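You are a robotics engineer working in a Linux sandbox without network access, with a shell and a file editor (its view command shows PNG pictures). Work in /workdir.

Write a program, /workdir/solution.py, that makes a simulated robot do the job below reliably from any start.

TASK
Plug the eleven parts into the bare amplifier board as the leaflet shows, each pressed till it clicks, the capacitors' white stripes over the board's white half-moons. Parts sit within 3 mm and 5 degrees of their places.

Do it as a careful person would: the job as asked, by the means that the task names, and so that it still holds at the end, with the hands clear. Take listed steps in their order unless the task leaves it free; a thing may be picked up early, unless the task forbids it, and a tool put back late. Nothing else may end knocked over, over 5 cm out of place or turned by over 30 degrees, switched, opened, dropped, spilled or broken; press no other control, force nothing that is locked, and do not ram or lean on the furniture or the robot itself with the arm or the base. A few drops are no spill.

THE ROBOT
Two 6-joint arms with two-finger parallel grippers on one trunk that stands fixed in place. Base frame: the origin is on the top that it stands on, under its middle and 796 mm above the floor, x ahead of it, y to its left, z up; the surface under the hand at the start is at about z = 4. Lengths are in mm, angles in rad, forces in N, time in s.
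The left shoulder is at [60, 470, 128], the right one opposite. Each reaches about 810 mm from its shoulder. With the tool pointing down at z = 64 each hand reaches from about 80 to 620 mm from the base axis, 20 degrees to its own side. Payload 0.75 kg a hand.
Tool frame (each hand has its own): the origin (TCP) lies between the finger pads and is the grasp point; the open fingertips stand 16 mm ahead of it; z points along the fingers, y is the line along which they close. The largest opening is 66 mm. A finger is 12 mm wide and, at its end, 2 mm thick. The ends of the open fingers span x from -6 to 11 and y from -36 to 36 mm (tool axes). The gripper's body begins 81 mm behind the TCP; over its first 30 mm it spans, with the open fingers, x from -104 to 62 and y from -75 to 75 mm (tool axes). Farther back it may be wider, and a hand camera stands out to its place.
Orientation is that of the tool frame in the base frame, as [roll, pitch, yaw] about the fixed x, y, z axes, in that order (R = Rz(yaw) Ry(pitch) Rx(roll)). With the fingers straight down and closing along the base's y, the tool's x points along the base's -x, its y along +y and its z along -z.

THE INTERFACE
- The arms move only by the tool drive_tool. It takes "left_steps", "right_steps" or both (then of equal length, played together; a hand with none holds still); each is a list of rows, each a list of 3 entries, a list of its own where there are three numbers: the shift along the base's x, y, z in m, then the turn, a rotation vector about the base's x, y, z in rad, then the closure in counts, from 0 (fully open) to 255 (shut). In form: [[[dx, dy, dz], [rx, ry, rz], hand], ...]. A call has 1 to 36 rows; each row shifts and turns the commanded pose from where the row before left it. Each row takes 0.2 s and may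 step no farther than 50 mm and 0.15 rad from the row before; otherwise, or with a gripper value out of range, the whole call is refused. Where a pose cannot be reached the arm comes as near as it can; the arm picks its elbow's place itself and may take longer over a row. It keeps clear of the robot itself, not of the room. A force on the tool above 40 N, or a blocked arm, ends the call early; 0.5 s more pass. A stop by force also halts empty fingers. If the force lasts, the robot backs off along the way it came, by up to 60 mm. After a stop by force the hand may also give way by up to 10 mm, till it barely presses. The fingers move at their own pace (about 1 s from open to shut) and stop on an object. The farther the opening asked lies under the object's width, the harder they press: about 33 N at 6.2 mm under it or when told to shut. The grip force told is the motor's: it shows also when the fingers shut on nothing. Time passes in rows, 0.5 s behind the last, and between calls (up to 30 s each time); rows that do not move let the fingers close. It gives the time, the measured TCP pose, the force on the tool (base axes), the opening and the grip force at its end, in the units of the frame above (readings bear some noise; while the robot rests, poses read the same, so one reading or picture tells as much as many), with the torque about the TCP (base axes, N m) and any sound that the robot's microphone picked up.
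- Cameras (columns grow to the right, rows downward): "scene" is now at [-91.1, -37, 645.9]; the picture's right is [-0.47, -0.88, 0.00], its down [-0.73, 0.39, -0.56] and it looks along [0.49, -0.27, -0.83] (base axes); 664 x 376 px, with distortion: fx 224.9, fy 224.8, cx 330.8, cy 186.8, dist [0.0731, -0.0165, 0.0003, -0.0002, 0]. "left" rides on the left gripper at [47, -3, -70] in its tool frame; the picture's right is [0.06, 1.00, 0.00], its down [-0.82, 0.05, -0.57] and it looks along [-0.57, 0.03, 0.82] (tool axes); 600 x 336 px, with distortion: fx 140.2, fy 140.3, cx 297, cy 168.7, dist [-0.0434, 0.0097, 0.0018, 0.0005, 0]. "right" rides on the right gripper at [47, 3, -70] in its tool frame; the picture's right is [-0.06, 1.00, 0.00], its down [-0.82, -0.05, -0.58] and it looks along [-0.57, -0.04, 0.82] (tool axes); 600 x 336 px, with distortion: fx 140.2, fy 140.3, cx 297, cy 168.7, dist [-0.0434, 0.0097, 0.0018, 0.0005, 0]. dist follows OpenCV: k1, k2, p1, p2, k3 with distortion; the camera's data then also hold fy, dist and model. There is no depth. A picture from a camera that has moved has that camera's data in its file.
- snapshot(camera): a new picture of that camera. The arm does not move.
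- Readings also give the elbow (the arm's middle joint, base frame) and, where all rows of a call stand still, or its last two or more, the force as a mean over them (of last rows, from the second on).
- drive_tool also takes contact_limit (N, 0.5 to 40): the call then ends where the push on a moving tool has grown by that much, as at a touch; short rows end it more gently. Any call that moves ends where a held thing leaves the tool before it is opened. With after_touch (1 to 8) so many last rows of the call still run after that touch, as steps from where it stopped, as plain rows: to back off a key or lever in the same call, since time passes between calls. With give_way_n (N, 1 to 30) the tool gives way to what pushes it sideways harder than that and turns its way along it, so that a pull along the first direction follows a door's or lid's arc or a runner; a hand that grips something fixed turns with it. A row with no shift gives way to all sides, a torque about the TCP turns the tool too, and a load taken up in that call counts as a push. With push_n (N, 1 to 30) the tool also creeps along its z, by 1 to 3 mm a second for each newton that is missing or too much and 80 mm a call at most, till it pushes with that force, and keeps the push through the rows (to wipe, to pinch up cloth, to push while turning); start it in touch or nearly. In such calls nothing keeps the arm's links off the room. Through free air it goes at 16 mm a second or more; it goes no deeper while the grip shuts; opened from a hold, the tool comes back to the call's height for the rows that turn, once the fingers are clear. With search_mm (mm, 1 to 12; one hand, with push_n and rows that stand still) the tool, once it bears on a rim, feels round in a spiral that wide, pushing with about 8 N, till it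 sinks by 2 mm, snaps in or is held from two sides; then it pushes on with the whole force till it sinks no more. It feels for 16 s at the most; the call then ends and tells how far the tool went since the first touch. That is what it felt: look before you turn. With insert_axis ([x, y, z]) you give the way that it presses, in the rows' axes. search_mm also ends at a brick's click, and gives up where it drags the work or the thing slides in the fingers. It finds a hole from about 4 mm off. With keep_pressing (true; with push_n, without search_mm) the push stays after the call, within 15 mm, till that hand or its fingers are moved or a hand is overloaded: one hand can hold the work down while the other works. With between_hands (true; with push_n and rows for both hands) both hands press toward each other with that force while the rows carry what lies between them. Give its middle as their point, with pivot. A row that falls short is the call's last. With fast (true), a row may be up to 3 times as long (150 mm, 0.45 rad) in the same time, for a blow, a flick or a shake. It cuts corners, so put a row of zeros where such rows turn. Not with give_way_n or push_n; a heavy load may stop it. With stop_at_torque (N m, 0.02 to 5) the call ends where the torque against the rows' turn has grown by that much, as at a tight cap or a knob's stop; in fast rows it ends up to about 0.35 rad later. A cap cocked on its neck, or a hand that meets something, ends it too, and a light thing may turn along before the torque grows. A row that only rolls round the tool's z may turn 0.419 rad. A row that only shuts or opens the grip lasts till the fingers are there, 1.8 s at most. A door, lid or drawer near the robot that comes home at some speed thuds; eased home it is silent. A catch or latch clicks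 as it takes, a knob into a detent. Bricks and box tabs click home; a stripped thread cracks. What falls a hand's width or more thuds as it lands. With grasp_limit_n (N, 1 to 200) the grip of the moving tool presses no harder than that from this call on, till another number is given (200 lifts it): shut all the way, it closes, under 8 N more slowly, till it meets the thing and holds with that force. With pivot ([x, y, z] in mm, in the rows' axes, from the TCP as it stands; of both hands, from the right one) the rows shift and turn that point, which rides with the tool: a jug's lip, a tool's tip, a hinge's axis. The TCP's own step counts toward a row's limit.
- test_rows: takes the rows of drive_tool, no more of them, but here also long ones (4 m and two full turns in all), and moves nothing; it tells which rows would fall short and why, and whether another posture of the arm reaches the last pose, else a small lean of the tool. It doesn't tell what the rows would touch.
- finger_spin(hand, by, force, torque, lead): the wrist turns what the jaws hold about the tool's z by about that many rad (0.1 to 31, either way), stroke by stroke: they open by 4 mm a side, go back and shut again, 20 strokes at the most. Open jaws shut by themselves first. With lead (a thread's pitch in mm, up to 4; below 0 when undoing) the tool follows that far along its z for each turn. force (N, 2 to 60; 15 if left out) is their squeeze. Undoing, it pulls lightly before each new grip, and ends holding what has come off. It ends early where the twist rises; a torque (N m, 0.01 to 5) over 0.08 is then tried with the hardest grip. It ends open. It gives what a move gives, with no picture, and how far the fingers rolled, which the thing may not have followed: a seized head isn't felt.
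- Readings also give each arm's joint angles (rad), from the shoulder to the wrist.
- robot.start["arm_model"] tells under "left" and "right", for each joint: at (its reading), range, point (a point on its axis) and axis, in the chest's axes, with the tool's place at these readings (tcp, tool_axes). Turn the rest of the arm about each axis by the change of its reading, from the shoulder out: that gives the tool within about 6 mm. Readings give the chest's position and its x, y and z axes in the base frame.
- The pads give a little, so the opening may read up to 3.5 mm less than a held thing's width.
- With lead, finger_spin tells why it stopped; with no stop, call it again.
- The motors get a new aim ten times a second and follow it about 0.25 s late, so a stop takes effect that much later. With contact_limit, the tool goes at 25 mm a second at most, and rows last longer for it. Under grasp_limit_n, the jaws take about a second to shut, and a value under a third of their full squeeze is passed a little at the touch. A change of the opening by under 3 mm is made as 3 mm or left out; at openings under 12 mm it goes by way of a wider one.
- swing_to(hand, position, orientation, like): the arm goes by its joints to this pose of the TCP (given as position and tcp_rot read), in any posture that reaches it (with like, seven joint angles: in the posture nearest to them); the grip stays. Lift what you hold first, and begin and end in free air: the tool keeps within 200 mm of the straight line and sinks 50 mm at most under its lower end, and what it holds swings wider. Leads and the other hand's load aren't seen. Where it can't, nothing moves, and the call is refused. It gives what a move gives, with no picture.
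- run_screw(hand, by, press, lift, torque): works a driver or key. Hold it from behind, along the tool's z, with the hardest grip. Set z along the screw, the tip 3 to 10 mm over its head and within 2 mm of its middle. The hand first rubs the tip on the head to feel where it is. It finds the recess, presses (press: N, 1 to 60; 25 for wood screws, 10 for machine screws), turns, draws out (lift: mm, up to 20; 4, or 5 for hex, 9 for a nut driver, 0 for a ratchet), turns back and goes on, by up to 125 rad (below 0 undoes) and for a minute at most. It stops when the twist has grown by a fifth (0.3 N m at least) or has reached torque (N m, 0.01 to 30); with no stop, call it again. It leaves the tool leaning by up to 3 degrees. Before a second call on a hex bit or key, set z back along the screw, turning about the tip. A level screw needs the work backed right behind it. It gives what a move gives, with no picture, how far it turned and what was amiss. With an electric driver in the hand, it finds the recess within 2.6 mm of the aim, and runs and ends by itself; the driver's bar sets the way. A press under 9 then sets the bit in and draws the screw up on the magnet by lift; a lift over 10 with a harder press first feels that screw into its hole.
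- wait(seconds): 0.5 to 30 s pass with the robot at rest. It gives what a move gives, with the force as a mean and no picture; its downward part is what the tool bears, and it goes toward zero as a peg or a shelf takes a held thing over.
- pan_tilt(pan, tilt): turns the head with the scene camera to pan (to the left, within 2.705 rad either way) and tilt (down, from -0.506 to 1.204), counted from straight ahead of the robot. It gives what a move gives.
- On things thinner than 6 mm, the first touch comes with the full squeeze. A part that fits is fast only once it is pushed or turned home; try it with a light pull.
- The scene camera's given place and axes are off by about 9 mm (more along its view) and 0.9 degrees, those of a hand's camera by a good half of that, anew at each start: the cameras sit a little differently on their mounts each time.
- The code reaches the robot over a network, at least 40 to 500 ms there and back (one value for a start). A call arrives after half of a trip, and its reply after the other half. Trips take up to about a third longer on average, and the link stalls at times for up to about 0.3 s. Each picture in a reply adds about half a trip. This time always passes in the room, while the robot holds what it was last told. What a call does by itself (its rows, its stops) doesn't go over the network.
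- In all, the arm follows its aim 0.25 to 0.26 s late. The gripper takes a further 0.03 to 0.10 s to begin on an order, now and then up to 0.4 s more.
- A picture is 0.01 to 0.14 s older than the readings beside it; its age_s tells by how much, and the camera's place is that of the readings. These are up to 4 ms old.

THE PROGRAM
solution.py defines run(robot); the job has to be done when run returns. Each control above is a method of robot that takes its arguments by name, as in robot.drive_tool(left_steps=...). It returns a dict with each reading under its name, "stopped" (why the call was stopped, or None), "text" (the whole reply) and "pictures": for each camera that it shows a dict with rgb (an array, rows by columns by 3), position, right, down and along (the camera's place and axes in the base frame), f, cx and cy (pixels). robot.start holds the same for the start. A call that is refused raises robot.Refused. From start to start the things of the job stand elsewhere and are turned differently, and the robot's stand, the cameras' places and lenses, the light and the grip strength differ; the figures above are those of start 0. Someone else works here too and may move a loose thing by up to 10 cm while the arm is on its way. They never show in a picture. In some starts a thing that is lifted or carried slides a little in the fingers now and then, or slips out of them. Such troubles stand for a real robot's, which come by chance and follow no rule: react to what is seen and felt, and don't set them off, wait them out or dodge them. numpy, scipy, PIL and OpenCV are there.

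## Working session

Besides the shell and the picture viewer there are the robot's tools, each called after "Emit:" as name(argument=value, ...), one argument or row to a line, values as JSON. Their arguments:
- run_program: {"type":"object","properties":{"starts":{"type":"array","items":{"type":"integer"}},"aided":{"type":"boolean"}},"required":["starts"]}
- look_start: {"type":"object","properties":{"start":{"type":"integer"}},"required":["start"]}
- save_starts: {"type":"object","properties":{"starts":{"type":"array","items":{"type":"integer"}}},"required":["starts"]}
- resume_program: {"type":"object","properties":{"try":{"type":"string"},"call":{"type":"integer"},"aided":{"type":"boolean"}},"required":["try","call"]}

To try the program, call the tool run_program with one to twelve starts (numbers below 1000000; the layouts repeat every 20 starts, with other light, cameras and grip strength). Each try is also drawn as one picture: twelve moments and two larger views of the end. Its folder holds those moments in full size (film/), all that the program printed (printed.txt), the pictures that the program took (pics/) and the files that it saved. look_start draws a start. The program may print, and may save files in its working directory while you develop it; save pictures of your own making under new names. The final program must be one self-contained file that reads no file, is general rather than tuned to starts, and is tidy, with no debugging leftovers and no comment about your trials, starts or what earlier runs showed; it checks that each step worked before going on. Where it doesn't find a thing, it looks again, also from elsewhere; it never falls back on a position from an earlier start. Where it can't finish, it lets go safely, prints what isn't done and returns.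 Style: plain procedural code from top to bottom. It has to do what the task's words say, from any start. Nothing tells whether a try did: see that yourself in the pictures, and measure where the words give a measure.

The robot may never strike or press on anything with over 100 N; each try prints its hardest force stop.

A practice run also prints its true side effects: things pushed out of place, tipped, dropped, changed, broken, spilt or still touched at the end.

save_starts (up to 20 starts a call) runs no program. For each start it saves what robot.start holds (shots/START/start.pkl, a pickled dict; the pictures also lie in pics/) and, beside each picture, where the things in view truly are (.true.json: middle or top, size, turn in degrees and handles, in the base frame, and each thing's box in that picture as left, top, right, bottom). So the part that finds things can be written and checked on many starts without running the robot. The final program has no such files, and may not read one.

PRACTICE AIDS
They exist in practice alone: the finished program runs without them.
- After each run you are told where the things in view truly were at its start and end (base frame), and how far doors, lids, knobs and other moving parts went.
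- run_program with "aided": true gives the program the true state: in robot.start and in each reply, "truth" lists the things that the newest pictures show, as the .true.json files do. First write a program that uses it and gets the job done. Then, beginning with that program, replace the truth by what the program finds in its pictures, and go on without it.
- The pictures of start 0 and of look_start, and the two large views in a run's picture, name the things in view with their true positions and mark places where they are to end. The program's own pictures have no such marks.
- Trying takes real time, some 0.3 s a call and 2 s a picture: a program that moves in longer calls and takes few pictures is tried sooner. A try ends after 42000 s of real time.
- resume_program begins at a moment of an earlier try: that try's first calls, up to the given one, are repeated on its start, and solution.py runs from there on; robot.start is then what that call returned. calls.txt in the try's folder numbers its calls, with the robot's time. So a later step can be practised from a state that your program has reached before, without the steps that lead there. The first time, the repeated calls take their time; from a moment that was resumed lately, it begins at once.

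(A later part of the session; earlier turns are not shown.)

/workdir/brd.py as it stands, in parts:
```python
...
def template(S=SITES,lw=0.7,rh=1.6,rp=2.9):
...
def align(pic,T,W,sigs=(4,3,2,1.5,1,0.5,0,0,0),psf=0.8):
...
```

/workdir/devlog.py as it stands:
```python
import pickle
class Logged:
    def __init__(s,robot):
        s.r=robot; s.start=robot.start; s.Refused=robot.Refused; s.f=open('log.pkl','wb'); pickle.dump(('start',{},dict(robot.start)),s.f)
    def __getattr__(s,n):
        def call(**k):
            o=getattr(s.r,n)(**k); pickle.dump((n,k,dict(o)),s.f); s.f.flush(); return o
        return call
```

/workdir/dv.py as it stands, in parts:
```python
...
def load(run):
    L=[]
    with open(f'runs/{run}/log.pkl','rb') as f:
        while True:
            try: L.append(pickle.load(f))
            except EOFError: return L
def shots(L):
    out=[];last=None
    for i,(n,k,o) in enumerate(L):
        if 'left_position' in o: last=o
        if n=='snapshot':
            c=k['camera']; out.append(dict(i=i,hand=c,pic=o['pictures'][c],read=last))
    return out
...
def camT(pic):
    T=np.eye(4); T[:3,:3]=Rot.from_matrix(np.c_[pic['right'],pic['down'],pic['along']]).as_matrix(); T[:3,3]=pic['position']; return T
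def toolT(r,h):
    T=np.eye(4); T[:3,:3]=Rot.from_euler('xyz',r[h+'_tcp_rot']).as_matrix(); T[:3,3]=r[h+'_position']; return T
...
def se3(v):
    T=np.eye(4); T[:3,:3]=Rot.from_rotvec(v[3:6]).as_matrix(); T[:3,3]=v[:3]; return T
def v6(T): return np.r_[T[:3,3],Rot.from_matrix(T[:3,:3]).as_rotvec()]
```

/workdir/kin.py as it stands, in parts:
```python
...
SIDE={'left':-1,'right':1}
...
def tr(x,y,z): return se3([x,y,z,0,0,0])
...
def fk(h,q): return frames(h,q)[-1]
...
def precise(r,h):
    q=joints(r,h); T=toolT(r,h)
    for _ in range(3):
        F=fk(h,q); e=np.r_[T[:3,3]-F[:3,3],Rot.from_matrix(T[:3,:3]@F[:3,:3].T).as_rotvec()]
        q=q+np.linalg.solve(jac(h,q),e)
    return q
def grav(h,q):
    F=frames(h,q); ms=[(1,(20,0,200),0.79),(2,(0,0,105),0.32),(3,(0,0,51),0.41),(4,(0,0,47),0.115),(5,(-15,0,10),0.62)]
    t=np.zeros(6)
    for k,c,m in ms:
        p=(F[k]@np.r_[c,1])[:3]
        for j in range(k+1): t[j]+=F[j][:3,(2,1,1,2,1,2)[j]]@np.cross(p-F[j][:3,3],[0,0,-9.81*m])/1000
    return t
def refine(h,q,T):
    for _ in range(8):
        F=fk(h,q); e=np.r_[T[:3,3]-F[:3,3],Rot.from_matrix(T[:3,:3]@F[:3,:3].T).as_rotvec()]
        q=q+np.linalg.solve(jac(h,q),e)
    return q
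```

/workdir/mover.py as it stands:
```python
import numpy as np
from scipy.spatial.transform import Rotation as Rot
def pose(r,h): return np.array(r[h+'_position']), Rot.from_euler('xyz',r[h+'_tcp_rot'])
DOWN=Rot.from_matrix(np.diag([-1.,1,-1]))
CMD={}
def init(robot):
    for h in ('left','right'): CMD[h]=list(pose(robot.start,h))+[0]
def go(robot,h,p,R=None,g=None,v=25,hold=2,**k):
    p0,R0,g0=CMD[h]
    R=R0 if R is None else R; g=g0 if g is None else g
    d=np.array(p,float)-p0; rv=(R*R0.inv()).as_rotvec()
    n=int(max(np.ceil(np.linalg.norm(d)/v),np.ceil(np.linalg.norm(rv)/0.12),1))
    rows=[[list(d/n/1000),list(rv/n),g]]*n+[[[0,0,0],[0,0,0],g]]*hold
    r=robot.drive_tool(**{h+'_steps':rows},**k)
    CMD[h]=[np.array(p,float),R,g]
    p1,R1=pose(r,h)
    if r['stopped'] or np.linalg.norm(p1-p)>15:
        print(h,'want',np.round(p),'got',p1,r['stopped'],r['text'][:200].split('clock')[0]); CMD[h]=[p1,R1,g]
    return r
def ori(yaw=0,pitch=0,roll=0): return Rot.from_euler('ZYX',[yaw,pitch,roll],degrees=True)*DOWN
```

View /workdir/v/a.png

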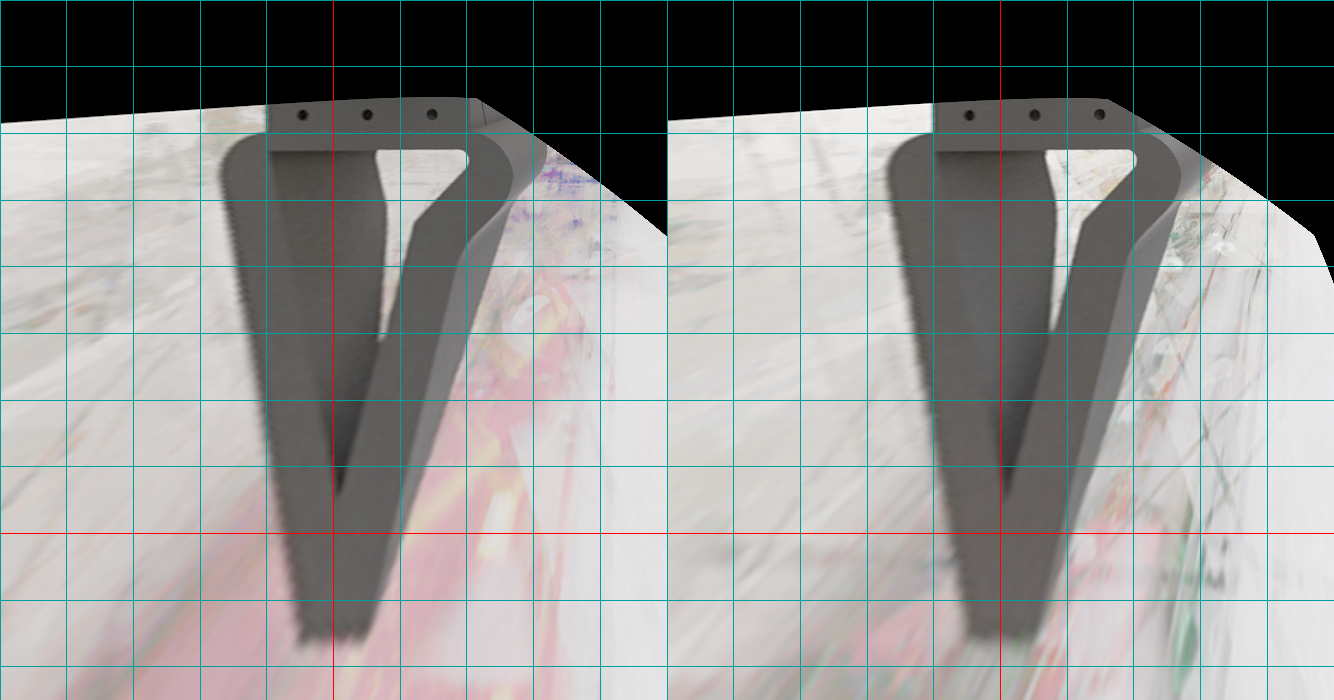

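```bash
cd /workdir; cat > t2.py <<'E'
from brd import *; from kin import *
from scipy.optimize import least_squares
L=load('004_start12'); S=shots(L); Ts=pickle.load(open('ts.pkl','rb'))
for s in S: s['q']=precise(s['read'],s['hand']); s['g']=grav(s['hand'],s['q'])
for h in SIDE:
    X=se3(np.mean([v6(np.linalg.inv(toolT(s['read'],h))@camT(s['pic'])) for s in S if s['hand']==h],0))
    for s in S:
        if s['hand']==h: s['X']=X; s['q']=refine(h,s['q'],camT(s['pic'])@np.linalg.inv(X))
for h in SIDE:
    qp=precise(L[0][2],h); sg=np.zeros(6)
    for i,(n,k,o) in enumerate(L):
        if h+'_position' in o:
            q=precise(o,h); sg=np.clip(sg+(q-qp)/0.004,-1,1); qp=q
        for s in S:
            if s['i']==i and s['hand']==h: s['sg']=sg
W=template()
for i,s in enumerate(S): Ts[i]=align(s['pic'],tr(0,-1.3,0)@Ts[i][0],W,sigs=(1,.5,0,0,0),psf=1.0 if s['hand']=='right' else .55)
good=[i for i in range(len(S)) if Ts[i][1]['rms']<12 and Ts[i][1]['n']>4000]
pickle.dump([(S[i]['hand'],S[i]['q'],S[i]['g'],S[i]['sg'],S[i]['X'],Ts[i][0],i) for i in good],open('obs.pkl','wb'))
E
python3 t2.py; cat > t6.py <<'E'
from kin import *
from scipy.optimize import least_squares
O=pickle.load(open('obs.pkl','rb'))
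def pred(p,o):
    h,q,g,sg,X,T,i=o
    a=p[4:40] if h=='right' else p[40:76]
    return np.linalg.inv(se3([357+p[0],-105+p[1],20+p[2],0,0,p[3]]))@se3(a[30:36])@fk(h,q+a[:6]+a[6:12]*g+a[18:24]*sg+a[24:30]*np.tanh(g/0.03))@X@se3(a[12:18])
for name,c,b,t,base in (('offs',1e-6,1e-6,1e-6,1e-6),('compl',.02,1e-6,1e-6,1e-6),('backl',1e-6,.01,1e-6,1e-6),('gravplay',1e-6,1e-6,.01,1e-6),('base',1e-6,1e-6,1e-6,1),('all',.02,.01,.01,1)):
    sig=np.r_[.3,.3,3,.005,np.tile(np.r_[[.03]*6,[c]*6,3,3,6,.01,.01,.01,[b]*6,[t]*6,base*np.array([3,3,3,.01,.01,.01])],2)]
    def res(x):
        p=x*sig
        return np.r_[np.concatenate([v6(np.linalg.inv(o[5])@pred(p,o)@se3([0,0,150,0,0,0]))/[.3,.3,.5,.003,.003,.003]-[0,0,300,0,0,0] for o in O]),x]
    r=least_squares(res,np.zeros(76),loss='soft_l1',max_nfev=15); p=r.x*sig; print(name,r.cost,p[:4])
    if name in('all','offs'):
        for a in (p[4:40],p[40:]): print(np.degrees(a[:6]),np.degrees(a[6:12]),a[12:15],np.degrees(a[15:18]),np.degrees(a[18:24]),np.degrees(a[24:30]),a[30:33],np.degrees(a[33:]))
        E=(res(r.x)[:6*len(O)].reshape(-1,6)*[.3,.3,.5,.17,.17,.17]); print(np.sqrt((E**2).mean(0)))
for o,e in zip(O,E): print(o[6],e)
E
python3 t6.py
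```

```text
offs 65.07894965578701 [0.01 0.05 0.88 0.  ]
[-0.73 -0.62  1.12  2.51 -1.55 -2.18] [-0.  0.  0.  0.  0.  0.] [-4.88 -0.07 -7.53] [-0.12  0.34  0.13] [ 0.  0. -0. -0.  0.  0.] [-0. -0.  0.  0.  0.  0.] [-0. -0. -0.] [ 0.  0. -0.]
[ 0.72  0.4  -0.06 -0.52  0.69 -0.04] [-0.  0. -0. -0. -0. -0.] [ 1.97 -0.38  2.2 ] [ 0.09  0.08 -0.02] [-0. -0.  0. -0.  0. -0.] [-0.  0. -0. -0. -0. -0.] [ 0. -0. -0.] [-0.  0. -0.]
[0.37 0.51 0.43 0.14 0.08 0.08]
compl 138.02171354727315 [ 0.    0.03  0.56 -0.  ]
backl 51.13816324817829 [0.02 0.06 1.64 0.  ]
gravplay 49.64107300017329 [0.23 1.01 3.01 0.  ]
base 27.93982069569579 [-0.01  0.02  1.21  0.  ]
all 129.1141264550426 [-0.    0.02  0.12 -0.  ]
[-0.62 -0.97  0.19  2.58 -1.65 -2.65] [0.   0.14 0.05 0.22 0.05 0.01] [-5.57 -0.5  -7.59] [-0.08  0.21  0.  ] [-0.01 -0.04 -0.01  0.04 -0.09 -0.02] [ 0.   -0.11  0.02  0.1   0.04  0.09] [-0.39 -1.74  0.09] [ 0.3   0.06 -0.25]
[ 0.62  0.17 -0.04 -0.36  0.72 -0.18] [-0.    0.03 -0.01 -0.13 -0.02 -0.01] [ 2.31 -0.69  1.32] [ 0.11  0.13 -0.01] [-0.03 -0.01  0.03 -0.03  0.04 -0.05] [-0.    0.02 -0.   -0.09 -0.04 -0.04] [ 0.49 -0.07 -0.21] [-0.15  0.2  -0.08]
[0.5  0.54 0.52 0.23 0.46 0.13]
0 [-0.54 -0.1  -0.32 -0.26  0.64  0.05]
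1 [-0.57  0.12  0.03  0.05  0.58 -0.05]
2 [-0.45  0.29 -0.43  0.08  0.69  0.04]
3 [ 0.18  0.05  0.44 -0.03  0.65 -0.  ]
4 [-0.19 -0.17  0.12  0.09  0.59 -0.01]
5 [0.09 0.08 0.23 0.05 0.67 0.09]
6 [-0.32  0.11 -0.5   0.09  0.6   0.01]
7 [-0.17  0.25 -0.18  0.04  0.63 -0.03]
8 [-0.44  0.33  0.1   0.3   0.39  0.03]
9 [-0.2   0.87 -0.09 -0.12  0.53 -0.01]
10 [ 0.16 -0.14  1.15  0.15  0.74 -0.24]
11 [-0.74 -0.41  0.54 -0.4   0.28 -0.18]
12 [-2.03 -0.22  0.56 -0.34 -0.06 -0.44]
13 [ 0.29 -0.89  0.07  0.57  0.44 -0.13]
14 [ 0.3  -2.01 -0.26  0.81  0.03 -0.41]
15 [-0.03  0.26 -0.32 -0.15  0.74  0.13]
16 [-0.07 -1.12  1.53 -0.04  0.64 -0.11]
17 [-0.46 -0.42 -0.73 -0.15  0.65  0.06]
21 [-0.48 -0.97  0.34  0.24  0.65  0.07]
24 [-0.17 -0.21 -0.87  0.02  0.65  0.12]
25 [-0.2   0.13  0.18 -0.07  0.04 -0.03]
26 [ 0.1   0.31 -0.24 -0.    0.05  0.05]
27 [ 0.22  0.11  0.14 -0.11  0.   -0.  ]
28 [ 0.42 -0.06 -0.02 -0.02  0.04 -0.01]
31 [ 0.15  0.02 -0.18  0.12 -0.04  0.07]
32 [ 0.07  0.12 -0.84  0.19  0.07 -0.01]
33 [ 0.95 -0.13  0.23  0.    0.21  0.05]
34 [ 0.02 -0.18 -0.3  -0.05  0.1  -0.02]
35 [-0.24 -0.09  0.72  0.01 -0.11  0.04]
36 [-0.    0.05  0.01 -0.06 -0.09 -0.06]
37 [ 0.32 -0.57  0.6   0.27 -0.08  0.  ]
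39 [ 0.02 -0.18 -0.25  0.01  0.08 -0.  ]
```

```bash
cd /workdir; cat > t6.py <<'E'
from kin import *
O=pickle.load(open('obs.pkl','rb'))
def pred(p,o):
    h,q,g,sg,X,T,i=o
    a=p[4:40] if h=='right' else p[40:76]
    return np.linalg.inv(se3([357+p[0],-105+p[1],20+p[2],0,0,p[3]]))@se3(a[30:36])@fk(h,q+a[:6]+a[6:12]*g+a[18:24]*sg+a[24:30]*np.tanh(g/0.03))@X@se3(a[12:18])
z=1e-7
for name,c,b,t,base in (('offs',z,z,z,z),('compl',.02,z,z,z),('backl',z,.01,z,z),('gravplay',z,z,.01,z),('base',z,z,z,1),('c+b',.02,.01,z,z),('all',.02,.01,.01,1)):
    sig=np.r_[.3,.3,3,.005,np.tile(np.r_[[.03]*6,c*np.array([0,.2,.2,1,1,1])+z,3,3,6,.01,.01,.01,[b]*6,[t]*6,base*np.array([3,3,3,.01,.01,.01])],2)]
    def res(x):
        p=x*sig
        return np.r_[np.concatenate([v6(se3([0,0,-150,0,0,0])@np.linalg.inv(o[5])@pred(p,o)@se3([0,0,150,0,0,0]))/[.2,.2,.4,.002,.002,.002] for o in O]),x]
    x=np.zeros(76)
    for it in range(3):
        r=res(x)
        if it<2: J=np.array([(res(x+e*1e-3)-r)/1e-3 for e in np.eye(76)]).T
        x-=np.linalg.lstsq(J,r,rcond=None)[0]
    p=x*sig; r=res(x); E=(r[:6*len(O)].reshape(-1,6)*[.2,.2,.4,.115,.115,.115]); print(name,round(r@r),p[:4],np.sqrt((E**2).mean(0)))
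    if name in('all','c+b'):
        for a in (p[4:40],p[40:]): print('  ',np.degrees(a[:6]),np.degrees(a[6:12]),a[12:15],np.degrees(a[15:18]),np.degrees(a[18:24]),np.degrees(a[24:30]),a[30:33],np.degrees(a[33:]))
E
python3 t6.py
```

```text
offs 262 [0.42 1.92 2.87 0.01] [0.18 0.31 0.38 0.15 0.07 0.07]
compl 212 [0.17 1.22 3.22 0.01] [0.2  0.24 0.41 0.14 0.08 0.06]
backl 225 [0.43 1.49 3.06 0.  ] [0.16 0.29 0.36 0.15 0.08 0.06]
gravplay 252 [0.5  1.83 2.77 0.  ] [0.19 0.29 0.37 0.14 0.08 0.06]
base 122 [-0.01  0.02  1.35  0.  ] [0.12 0.16 0.33 0.11 0.08 0.06]
c+b 188 [0.22 1.04 3.43 0.  ] [0.16 0.21 0.41 0.14 0.08 0.05]
   [-0.67 -0.98  1.13  2.49 -1.1  -2.37] [ 0.    0.07 -0.15  0.6   0.28 -0.01] [-4.91  0.55 -8.16] [-0.19  0.38  0.14] [ 0.01 -0.    0.    0.    0.01  0.02] [-0. -0.  0. -0.  0. -0.] [-0. -0.  0.] [ 0.  0. -0.]
   [ 0.76  0.04 -0.92 -0.56  1.13 -0.22] [-0.    0.03  0.18 -0.33  0.05  0.09] [ 2.17 -0.67  1.91] [ 0.01  0.05 -0.07] [-0.02  0.01  0.07 -0.05  0.06 -0.04] [ 0.  0. -0. -0. -0.  0.] [ 0.  0. -0.] [-0.  0. -0.]
all 103 [-0.01  0.02  1.12  0.  ] [0.11 0.11 0.31 0.11 0.08 0.05]
   [-0.52 -0.15  0.46  2.48 -1.22 -2.31] [-0.   -0.   -0.1   0.41  0.31 -0.02] [-4.75  0.37 -7.92] [-0.23  0.33  0.11] [-0.    0.01  0.01 -0.01 -0.   -0.  ] [ 0.   -0.02  0.05 -0.    0.01 -0.04] [-0.62 -2.02 -0.77] [-0.1   0.18 -0.32]
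   [ 0.58 -0.02 -0.46 -0.33  1.16 -0.5 ] [-0.    0.04  0.14 -0.13 -0.33  0.02] [ 1.99 -0.3   1.41] [-0.04  0.11 -0.06] [-0.    0.01  0.03 -0.04  0.03 -0.03] [ 0.   -0.   -0.05 -0.02  0.01 -0.  ] [ 1.31 -0.35 -0.35] [-0.48  0.11 -0.34]
```

```bash
cd /workdir
cat > e4.py <<'E'
def run(robot):
    robot=Logged(robot); init(robot)
    go(robot,'right',[250,-250,220],DOWN,v=40,hold=0)
    go(robot,'left',[190,100,130],ori(0,35,0),v=40,hold=1)
    for g in (0,80,160,210,0):
        go(robot,'left',[190,100,130],g=g,hold=4); robot.snapshot(camera='left')
    go(robot,'left',[230,200,220],DOWN,v=40,hold=0)
    go(robot,'right',[190,-130,130],ori(0,35,0),v=40,hold=1)
    for g in (0,80,160,210,0):
        go(robot,'right',[190,-130,130],g=g,hold=4); robot.snapshot(camera='right')
    go(robot,'right',[250,-250,250],DOWN,v=40,hold=0)
    R=Rot.from_euler('x',-90,degrees=True)*ori(90,0,0)
    print(R.as_matrix())
    r=robot.swing_to(hand='left',position=[200,20,140],orientation=list(R.as_euler('xyz'))); print(r['text'])
    CMD['left']=list(pose(r,'left'))+[0]
    for a in (0,90):
        go(robot,'left',[200,20,140],R*Rot.from_euler('z',a,degrees=True),v=40)
        for p in ([240,20,255],[250,90,265]):
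            go(robot,'right',p,DOWN,v=40,hold=1); robot.snapshot(camera='right')
        go(robot,'right',[240,-50,270],DOWN,v=40,hold=0)
E
cat devlog.py mover.py e4.py > solution.py; python3 -c "
from mover import *
print((Rot.from_euler('x',-90,degrees=True)*ori(90,0,0)).as_matrix().round(2),(Rot.from_euler('x',-90,degrees=True)*ori(-90,0,0)).as_matrix().round(2))"
```

```text
[[-0. -1.  0.]
 [-0.  0. -1.]
 [ 1. -0. -0.]] [[-0.  1.  0.]
 [ 0.  0. -1.]
 [-1. -0. -0.]]
```

Emit:
run_program(
  starts=[12,2,3],
  aided=true,
)

```text
start 12: the program ran to its end; ended at 45 s after 38 calls; force stops 0; side effects: none; picture: runs/006_start12/film.png
truly, at the start (base frame, mm): bare amplifier board in its holder middle [357.0, -105.0, 16.0], turned -90.0 degrees; yellow transformer middle [386.0, 138.0, 25.0], turned -91.0 degrees; tall black striped capacitor middle [387.0, -255.0, 29.0], turned 90.0 degrees; tall black striped capacitor middle [383.0, 38.0, 29.0], turned -91.0 degrees; upright cooling block middle [387.0, -355.0, 27.0], turned -90.0 degrees; copper choke coil middle [387.0, -305.0, 23.0], turned -90.0 degrees; red film capacitor middle [324.0, 90.0, 23.0], turned -91.0 degrees; short blue striped capacitor middle [384.0, 88.0, 24.0], turned 89.0 degrees; orange speaker relay middle [326.0, 140.0, 22.0], turned -91.0 degrees; orange speaker relay middle [327.0, -279.0, 22.0], turned -90.0 degrees; green terminal block middle [323.0, 40.0, 21.0], turned -91.0 degrees; green terminal block middle [327.0, -331.0, 21.0], turned -90.0 degrees; white slotted parts stand middle [357.0, -305.0, 10.0], turned -90.0 degrees; solder spool middle [471.0, -295.0, 26.0], turned -65.0 degrees; blue test lead middle [265.0, -363.0, 3.0];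 pink slotted parts stand middle [354.0, 89.0, 10.0], turned -91.0 degrees
truly, at the end (base frame, mm): bare amplifier board in its holder middle [357.0, -105.0, 16.0], turned -90.0 degrees; yellow transformer middle [386.0, 138.0, 25.0], turned -91.0 degrees; tall black striped capacitor middle [387.0, -255.0, 29.0], turned 90.0 degrees; tall black striped capacitor middle [383.0, 38.0, 29.0], turned -91.0 degrees; upright cooling block middle [387.0, -355.0, 27.0], turned -90.0 degrees; copper choke coil middle [387.0, -305.0, 23.0], turned -90.0 degrees; red film capacitor middle [324.0, 90.0, 23.0], turned -91.0 degrees; short blue striped capacitor middle [384.0, 88.0, 24.0], turned 89.0 degrees; orange speaker relay middle [326.0, 140.0, 22.0], turned -91.0 degrees; orange speaker relay middle [327.0, -279.0, 22.0], turned -90.0 degrees; green terminal block middle [323.0, 40.0, 21.0], turned -91.0 degrees; green terminal block middle [327.0, -331.0, 21.0], turned -90.0 degrees; black test probe middle [233.0, -49.0, 6.0], turned 91.0 degrees; red test probe middle [269.0, -64.0, 6.0], turned 87.0 degrees; pink slotted parts stand middle [354.0, 89.0, 10.0], turned -91.0 degrees; amplifier leaflet middle [513.0, -37.0, 147.0], turned -90.0 degrees
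[[-2.22044605e-16 -1.00000000e+00  0.00000000e+00]
 [-2.22044605e-16  0.00000000e+00 -1.00000000e+00]
 [ 1.00000000e+00 -2.22044605e-16 -2.22044605e-16]]
<frozen runpy>:88: UserWarning: Gimbal lock detected. Setting third angle to zero since it is not possible to uniquely determine all angles.
clock: 32.6
left_position: [199.7, 20.2, 138.7]
left_tcp_rot: [2.505, -1.567, -0.939]
left_force: [0.5, 0.5, 0.8]
left_moment: [-0.07, -0.02, -0.07]
left_opening: 66.0
left_finger_force: 0.0
left_joint angles: [1.058, 0.278, 0.0, 2.349, 2.56, 1.127, 0.274]
left_elbow: [127.8, 347.9, 399.8]
right_position: [250.5, -247.1, 250.3]
right_tcp_rot: [-3.14, -0.002, 3.138]
right_force: [1.4, 2.0, -1.1]
right_moment: [0.07, -0.01, -0.02]
right_opening: 66.0
right_finger_force: 0.2
right_joint angles: [0.862, -0.215, 0.0, 1.731, 0.0, 1.627, 0.864]
right_elbow: [56.0, -474.3, 434.1]
chest position: [-0.1, 0.1, 127.9]
chest axes: [[1.0, 0.0, 0.0], [0.0, 1.0, 0.0], [0.0, 0.0, 1.0]]
head pan, tilt: [-0.274, 0.901]
right want [250  90 265] got [241.2   8.4 255.7] None 
right want [240  20 255] got [240.9   3.6 257.1] None 
right want [250  90 265] got [241.    4.5 253.6] None

start 2: the program ran to its end; ended at 44 s after 38 calls; force stops 0; side effects: none; picture: runs/006_start2/film.png
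truly, at the start (base frame, mm): bare amplifier board in its holder middle [357.0, -105.0, 16.0], turned -90.0 degrees; yellow transformer middle [387.0, 145.0, 25.0], turned -90.0 degrees; tall black striped capacitor middle [387.0, -255.0, 29.0], turned 90.0 degrees; tall black striped capacitor middle [282.0, 85.0, 12.0], turned -125.0 degrees; upright cooling block middle [387.0, -355.0, 27.0], turned -90.0 degrees; copper choke coil middle [387.0, -305.0, 23.0], turned -90.0 degrees; red film capacitor middle [327.0, 95.0, 23.0], turned -90.0 degrees; short blue striped capacitor middle [387.0, 95.0, 24.0], turned 90.0 degrees; orange speaker relay middle [327.0, 145.0, 22.0], turned -90.0 degrees; orange speaker relay middle [327.0, -279.0, 22.0], turned -90.0 degrees; green terminal block middle [327.0, 45.0, 21.0], turned -90.0 degrees; green terminal block middle [327.0, -331.0, 21.0], turned -90.0 degrees; pink slotted parts stand middle [357.0, 95.0, 10.0], turned -90.0 degrees; black test probe middle [233.0, -49.0, 6.0], turned 91.0 degrees; red test probe middle [269.0, -64.0, 6.0], turned 87.0 degrees; amplifier leaflet middle [513.0, -37.0, 147.0], turned -90.0 degrees
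truly, at the end (base frame, mm): bare amplifier board in its holder middle [357.0, -105.0, 16.0], turned -90.0 degrees; yellow transformer middle [387.0, 145.0, 25.0], turned -90.0 degrees; tall black striped capacitor middle [387.0, -255.0, 29.0], turned 90.0 degrees; tall black striped capacitor middle [282.0, 85.0, 12.0], turned -125.0 degrees; upright cooling block middle [387.0, -355.0, 27.0], turned -90.0 degrees; copper choke coil middle [387.0, -305.0, 23.0], turned -90.0 degrees; red film capacitor middle [327.0, 95.0, 23.0], turned -90.0 degrees; short blue striped capacitor middle [387.0, 95.0, 24.0], turned 90.0 degrees; orange speaker relay middle [327.0, 145.0, 22.0], turned -90.0 degrees; orange speaker relay middle [327.0, -279.0, 22.0], turned -90.0 degrees; green terminal block middle [327.0, 45.0, 21.0], turned -90.0 degrees; green terminal block middle [327.0, -331.0, 21.0], turned -90.0 degrees; black test probe middle [233.0, -49.0, 6.0], turned 91.0 degrees; red test probe middle [269.0, -64.0, 6.0], turned 87.0 degrees; pink slotted parts stand middle [357.0, 95.0, 10.0], turned -90.0 degrees; amplifier leaflet middle [513.0, -37.0, 147.0], turned -90.0 degrees
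[[-2.22044605e-16 -1.00000000e+00  0.00000000e+00]
 [-2.22044605e-16  0.00000000e+00 -1.00000000e+00]
 [ 1.00000000e+00 -2.22044605e-16 -2.22044605e-16]]
<frozen runpy>:88: UserWarning: Gimbal lock detected. Setting third angle to zero since it is not possible to uniquely determine all angles.
clock: 31.5
left_position: [200.3, 19.7, 139.0]
left_tcp_rot: [2.483, -1.565, -0.913]
left_force: [1.1, -0.6, 1.4]
left_moment: [-0.11, -0.04, -0.05]
left_opening: 65.8
left_finger_force: 0.0
left_joint angles: [1.061, 0.276, 0.0, 2.349, 2.569, 1.122, 0.274]
left_elbow: [128.1, 348.7, 401.0]
right_position: [249.0, -248.6, 249.2]
right_tcp_rot: [-3.138, -0.007, 3.14]
right_force: [1.0, 2.4, -0.2]
right_moment: [0.08, -0.03, 0.01]
right_opening: 66.1
right_finger_force: 0.0
right_joint angles: [0.862, -0.218, 0.0, 1.74, 0.003, 1.63, 0.862]
right_elbow: [56.0, -475.0, 434.0]
chest position: [0.2, -0.0, 128.2]
chest axes: [[1.0, 0.0, 0.0], [0.0, 1.0, 0.0], [0.0, 0.0, 1.0]]
head pan, tilt: [-0.414, 1.087]
right want [250  90 265] got [240.2   7.7 253.9] None 
right want [250  90 265] got [237.3   8.2 254.6] None

start 3: the program ran to its end; ended at 45 s after 38 calls; force stops 0; side effects: none; picture: runs/006_start3/film.png
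truly, at the start (base frame, mm): bare amplifier board in its holder middle [357.0, -205.0, 16.0], turned -90.0 degrees; yellow transformer middle [387.0, 45.0, 25.0], turned -90.0 degrees; tall black striped capacitor middle [380.0, -350.0, 29.0], turned 89.0 degrees; tall black striped capacitor middle [387.0, -55.0, 29.0], turned -90.0 degrees; upright cooling block middle [379.0, -450.0, 27.0], turned -91.0 degrees; copper choke coil middle [379.0, -400.0, 23.0], turned -91.0 degrees; red film capacitor middle [269.0, 32.0, 13.0], turned -99.0 degrees; short blue striped capacitor middle [239.0, -8.0, 7.0], turned 82.0 degrees; orange speaker relay middle [327.0, 45.0, 22.0], turned -90.0 degrees; orange speaker relay middle [320.0, -373.0, 22.0], turned -91.0 degrees; green terminal block middle [327.0, -55.0, 21.0], turned -90.0 degrees; green terminal block middle [319.0, -425.0, 21.0], turned -91.0 degrees; pink slotted parts stand middle [357.0, -5.0, 10.0], turned -90.0 degrees; solder spool middle [471.0, -395.0, 26.0], turned -65.0 degrees; white slotted parts stand middle [349.0, -400.0, 10.0], turned -91.0 degrees; black test probe middle [233.0, -149.0, 6.0], turned 91.0 degrees
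truly, at the end (base frame, mm): bare amplifier board in its holder middle [357.0, -205.0, 16.0], turned -90.0 degrees; yellow transformer middle [387.0, 45.0, 25.0], turned -90.0 degrees; tall black striped capacitor middle [380.0, -350.0, 29.0], turned 89.0 degrees; tall black striped capacitor middle [387.0, -55.0, 29.0], turned -90.0 degrees; upright cooling block middle [379.0, -450.0, 27.0], turned -91.0 degrees; copper choke coil middle [379.0, -400.0, 23.0], turned -91.0 degrees; red film capacitor middle [269.0, 32.0, 13.0], turned -99.0 degrees; short blue striped capacitor middle [239.0, -8.0, 7.0], turned 82.0 degrees; orange speaker relay middle [327.0, 45.0, 22.0], turned -90.0 degrees; orange speaker relay middle [320.0, -373.0, 22.0], turned -91.0 degrees; green terminal block middle [327.0, -55.0, 21.0], turned -90.0 degrees; green terminal block middle [319.0, -425.0, 21.0], turned -91.0 degrees; pink slotted parts stand middle [357.0, -5.0, 10.0], turned -90.0 degrees; black test probe middle [233.0, -149.0, 6.0], turned 91.0 degrees; red test probe middle [269.0, -164.0, 6.0], turned 87.0 degrees; cream power strip middle [409.0, 153.0, 17.0], turned -147.0 degrees
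[[-2.22044605e-16 -1.00000000e+00  0.00000000e+00]
 [-2.22044605e-16  0.00000000e+00 -1.00000000e+00]
 [ 1.00000000e+00 -2.22044605e-16 -2.22044605e-16]]
<frozen runpy>:88: UserWarning: Gimbal lock detected. Setting third angle to zero since it is not possible to uniquely determine all angles.
clock: 32.5
left_position: [200.9, 20.0, 138.5]
left_tcp_rot: [1.979, -1.571, -0.41]
left_force: [0.4, -1.3, 1.5]
left_moment: [0.01, -0.01, -0.06]
left_opening: 65.4
left_finger_force: 0.1
left_joint angles: [1.056, 0.279, 0.0, 2.349, 2.564, 1.131, 0.272]
left_elbow: [128.9, 348.1, 399.9]
right_position: [250.8, -248.9, 248.1]
right_tcp_rot: [-3.127, -0.004, -3.14]
right_force: [2.0, 2.7, 0.2]
right_moment: [0.1, -0.03, -0.03]
right_opening: 65.7
right_finger_force: 0.1
right_joint angles: [0.864, -0.213, 0.0, 1.737, -0.007, 1.63, 0.86]
right_elbow: [57.0, -473.8, 434.1]
chest position: [0.1, -0.2, 128.1]
chest axes: [[1.0, 0.0, 0.0], [0.0, 1.0, 0.0], [0.0, 0.0, 1.0]]
head pan, tilt: [-0.63, 1.031]
right want [250  90 265] got [239.6   8.3 250.5] None 
right want [240  20 255] got [238.9   5.5 259.5] None 
right want [250  90 265] got [238.9   5.6 259.6] None
```

```bash
cd /workdir && ls && cat kin.py && cat dv.py
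```

```text
brd.py
crop.py
devlog.py
dv.py
e2.py
e3.py
e4.py
kin.py
mover.py
obs.pkl
pics
runs
shots
solution.py
start0
t1.py
t2.py
t3.py
t4.py
t5.py
t6.py
ts.pkl
v
from dv import *
SIDE={'left':-1,'right':1}
def ry(a): return se3([0,0,0,0,a,0])
def rz(a): return se3([0,0,0,0,0,a])
def tr(x,y,z): return se3([x,y,z,0,0,0])
def frames(h,q):
    F=[tr(60,-470*SIDE[h],128)@rz(q[0])]
    F.append(F[-1]@ry(q[1])); F.append(F[-1]@tr(59.55,0,300)@ry(q[2])); F.append(F[-1]@tr(0,0,200)@rz(q[3]))
    F.append(F[-1]@tr(0,0,100)@ry(q[4])); F.append(F[-1]@tr(0,0,95)@rz(q[5])); F.append(F[-1]@tr(0,0,104.7))
    return F
def fk(h,q): return frames(h,q)[-1]
def jac(h,q):
    F=frames(h,q); p=F[-1][:3,3]; J=[]
    for f,a in zip(F,(2,1,1,2,1,2)): J.append(np.r_[np.cross(f[:3,a],p-f[:3,3]),f[:3,a]])
    return np.array(J).T
def joints(r,h):
    a=np.array(r[h+'_joint angles'])[[0,1,3,4,5,6]]; a[[0,3,5]]*=SIDE[h]; return a
def precise(r,h):
    q=joints(r,h); T=toolT(r,h)
    for _ in range(3):
        F=fk(h,q); e=np.r_[T[:3,3]-F[:3,3],Rot.from_matrix(T[:3,:3]@F[:3,:3].T).as_rotvec()]
        q=q+np.linalg.solve(jac(h,q),e)
    return q
def grav(h,q):
    F=frames(h,q); ms=[(1,(20,0,200),0.79),(2,(0,0,105),0.32),(3,(0,0,51),0.41),(4,(0,0,47),0.115),(5,(-15,0,10),0.62)]
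    t=np.zeros(6)
    for k,c,m in ms:
        p=(F[k]@np.r_[c,1])[:3]
        for j in range(k+1): t[j]+=F[j][:3,(2,1,1,2,1,2)[j]]@np.cross(p-F[j][:3,3],[0,0,-9.81*m])/1000
    return t
def refine(h,q,T):
    for _ in range(8):
        F=fk(h,q); e=np.r_[T[:3,3]-F[:3,3],Rot.from_matrix(T[:3,:3]@F[:3,:3].T).as_rotvec()]
        q=q+np.linalg.solve(jac(h,q),e)
    return q
import pickle, numpy as np, cv2
from scipy.spatial.transform import Rotation as Rot
np.set_printoptions(precision=2,suppress=True,linewidth=200)
def load(run):
    L=[]
    with open(f'runs/{run}/log.pkl','rb') as f:
        while True:
            try: L.append(pickle.load(f))
            except EOFError: return L
def shots(L):
    out=[];last=None
    for i,(n,k,o) in enumerate(L):
        if 'left_position' in o: last=o
        if n=='snapshot':
            c=k['camera']; out.append(dict(i=i,hand=c,pic=o['pictures'][c],read=last))
    return out
def save(name,img,s=1):
    if s!=1: img=cv2.resize(img,None,fx=s,fy=s,interpolation=cv2.INTER_CUBIC)
    cv2.imwrite(f'v/{name}.png',np.clip(img,0,255).astype(np.uint8)[...,::-1] if img.ndim==3 else np.clip(img,0,255).astype(np.uint8))
def sheet(ims,cols):
    h=max(i.shape[0] for i in ims); w=max(i.shape[1] for i in ims); rows=(len(ims)+cols-1)//cols
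    W=np.zeros((rows*h,cols*w,3),np.uint8)
    for k,i in enumerate(ims): W[k//cols*h:k//cols*h+i.shape[0],k%cols*w:k%cols*w+i.shape[1]]=np.clip(i,0,255)
    return W
def camT(pic):
    T=np.eye(4); T[:3,:3]=Rot.from_matrix(np.c_[pic['right'],pic['down'],pic['along']]).as_matrix(); T[:3,3]=pic['position']; return T
def toolT(r,h):
    T=np.eye(4); T[:3,:3]=Rot.from_euler('xyz',r[h+'_tcp_rot']).as_matrix(); T[:3,3]=r[h+'_position']; return T
def proj(pic,T,P):
    Q=(P-T[:3,3])@T[:3,:3]; z=np.maximum(Q[...,2],1e-3); x=Q[...,0]/z; y=Q[...,1]/z
    k1,k2,p1,p2,k3=pic['dist']; r2=np.minimum(x*x+y*y,12); s=1+r2*(k1+r2*(k2+r2*k3))
    return np.stack([pic['f']*(x*s+2*p1*x*y+p2*(r2+2*x*x))+pic['cx'],pic['fy']*(y*s+p1*(r2+2*y*y)+2*p2*x*y)+pic['cy']],-1)
def ortho(pic,T,x0,x1,y0,y1,z,res):
    X,Y=np.meshgrid(np.arange(x1,x0,-res),np.arange(y1,y0,-res),indexing='ij')
    uv=proj(pic,T,np.stack([X,Y,X*0+z],-1)).astype(np.float32)
    return cv2.remap(pic['rgb'],uv[...,0],uv[...,1],cv2.INTER_CUBIC)
def se3(v):
    T=np.eye(4); T[:3,:3]=Rot.from_rotvec(v[3:6]).as_matrix(); T[:3,3]=v[:3]; return T
def v6(T): return np.r_[T[:3,3],Rot.from_matrix(T[:3,:3]).as_rotvec()]
```

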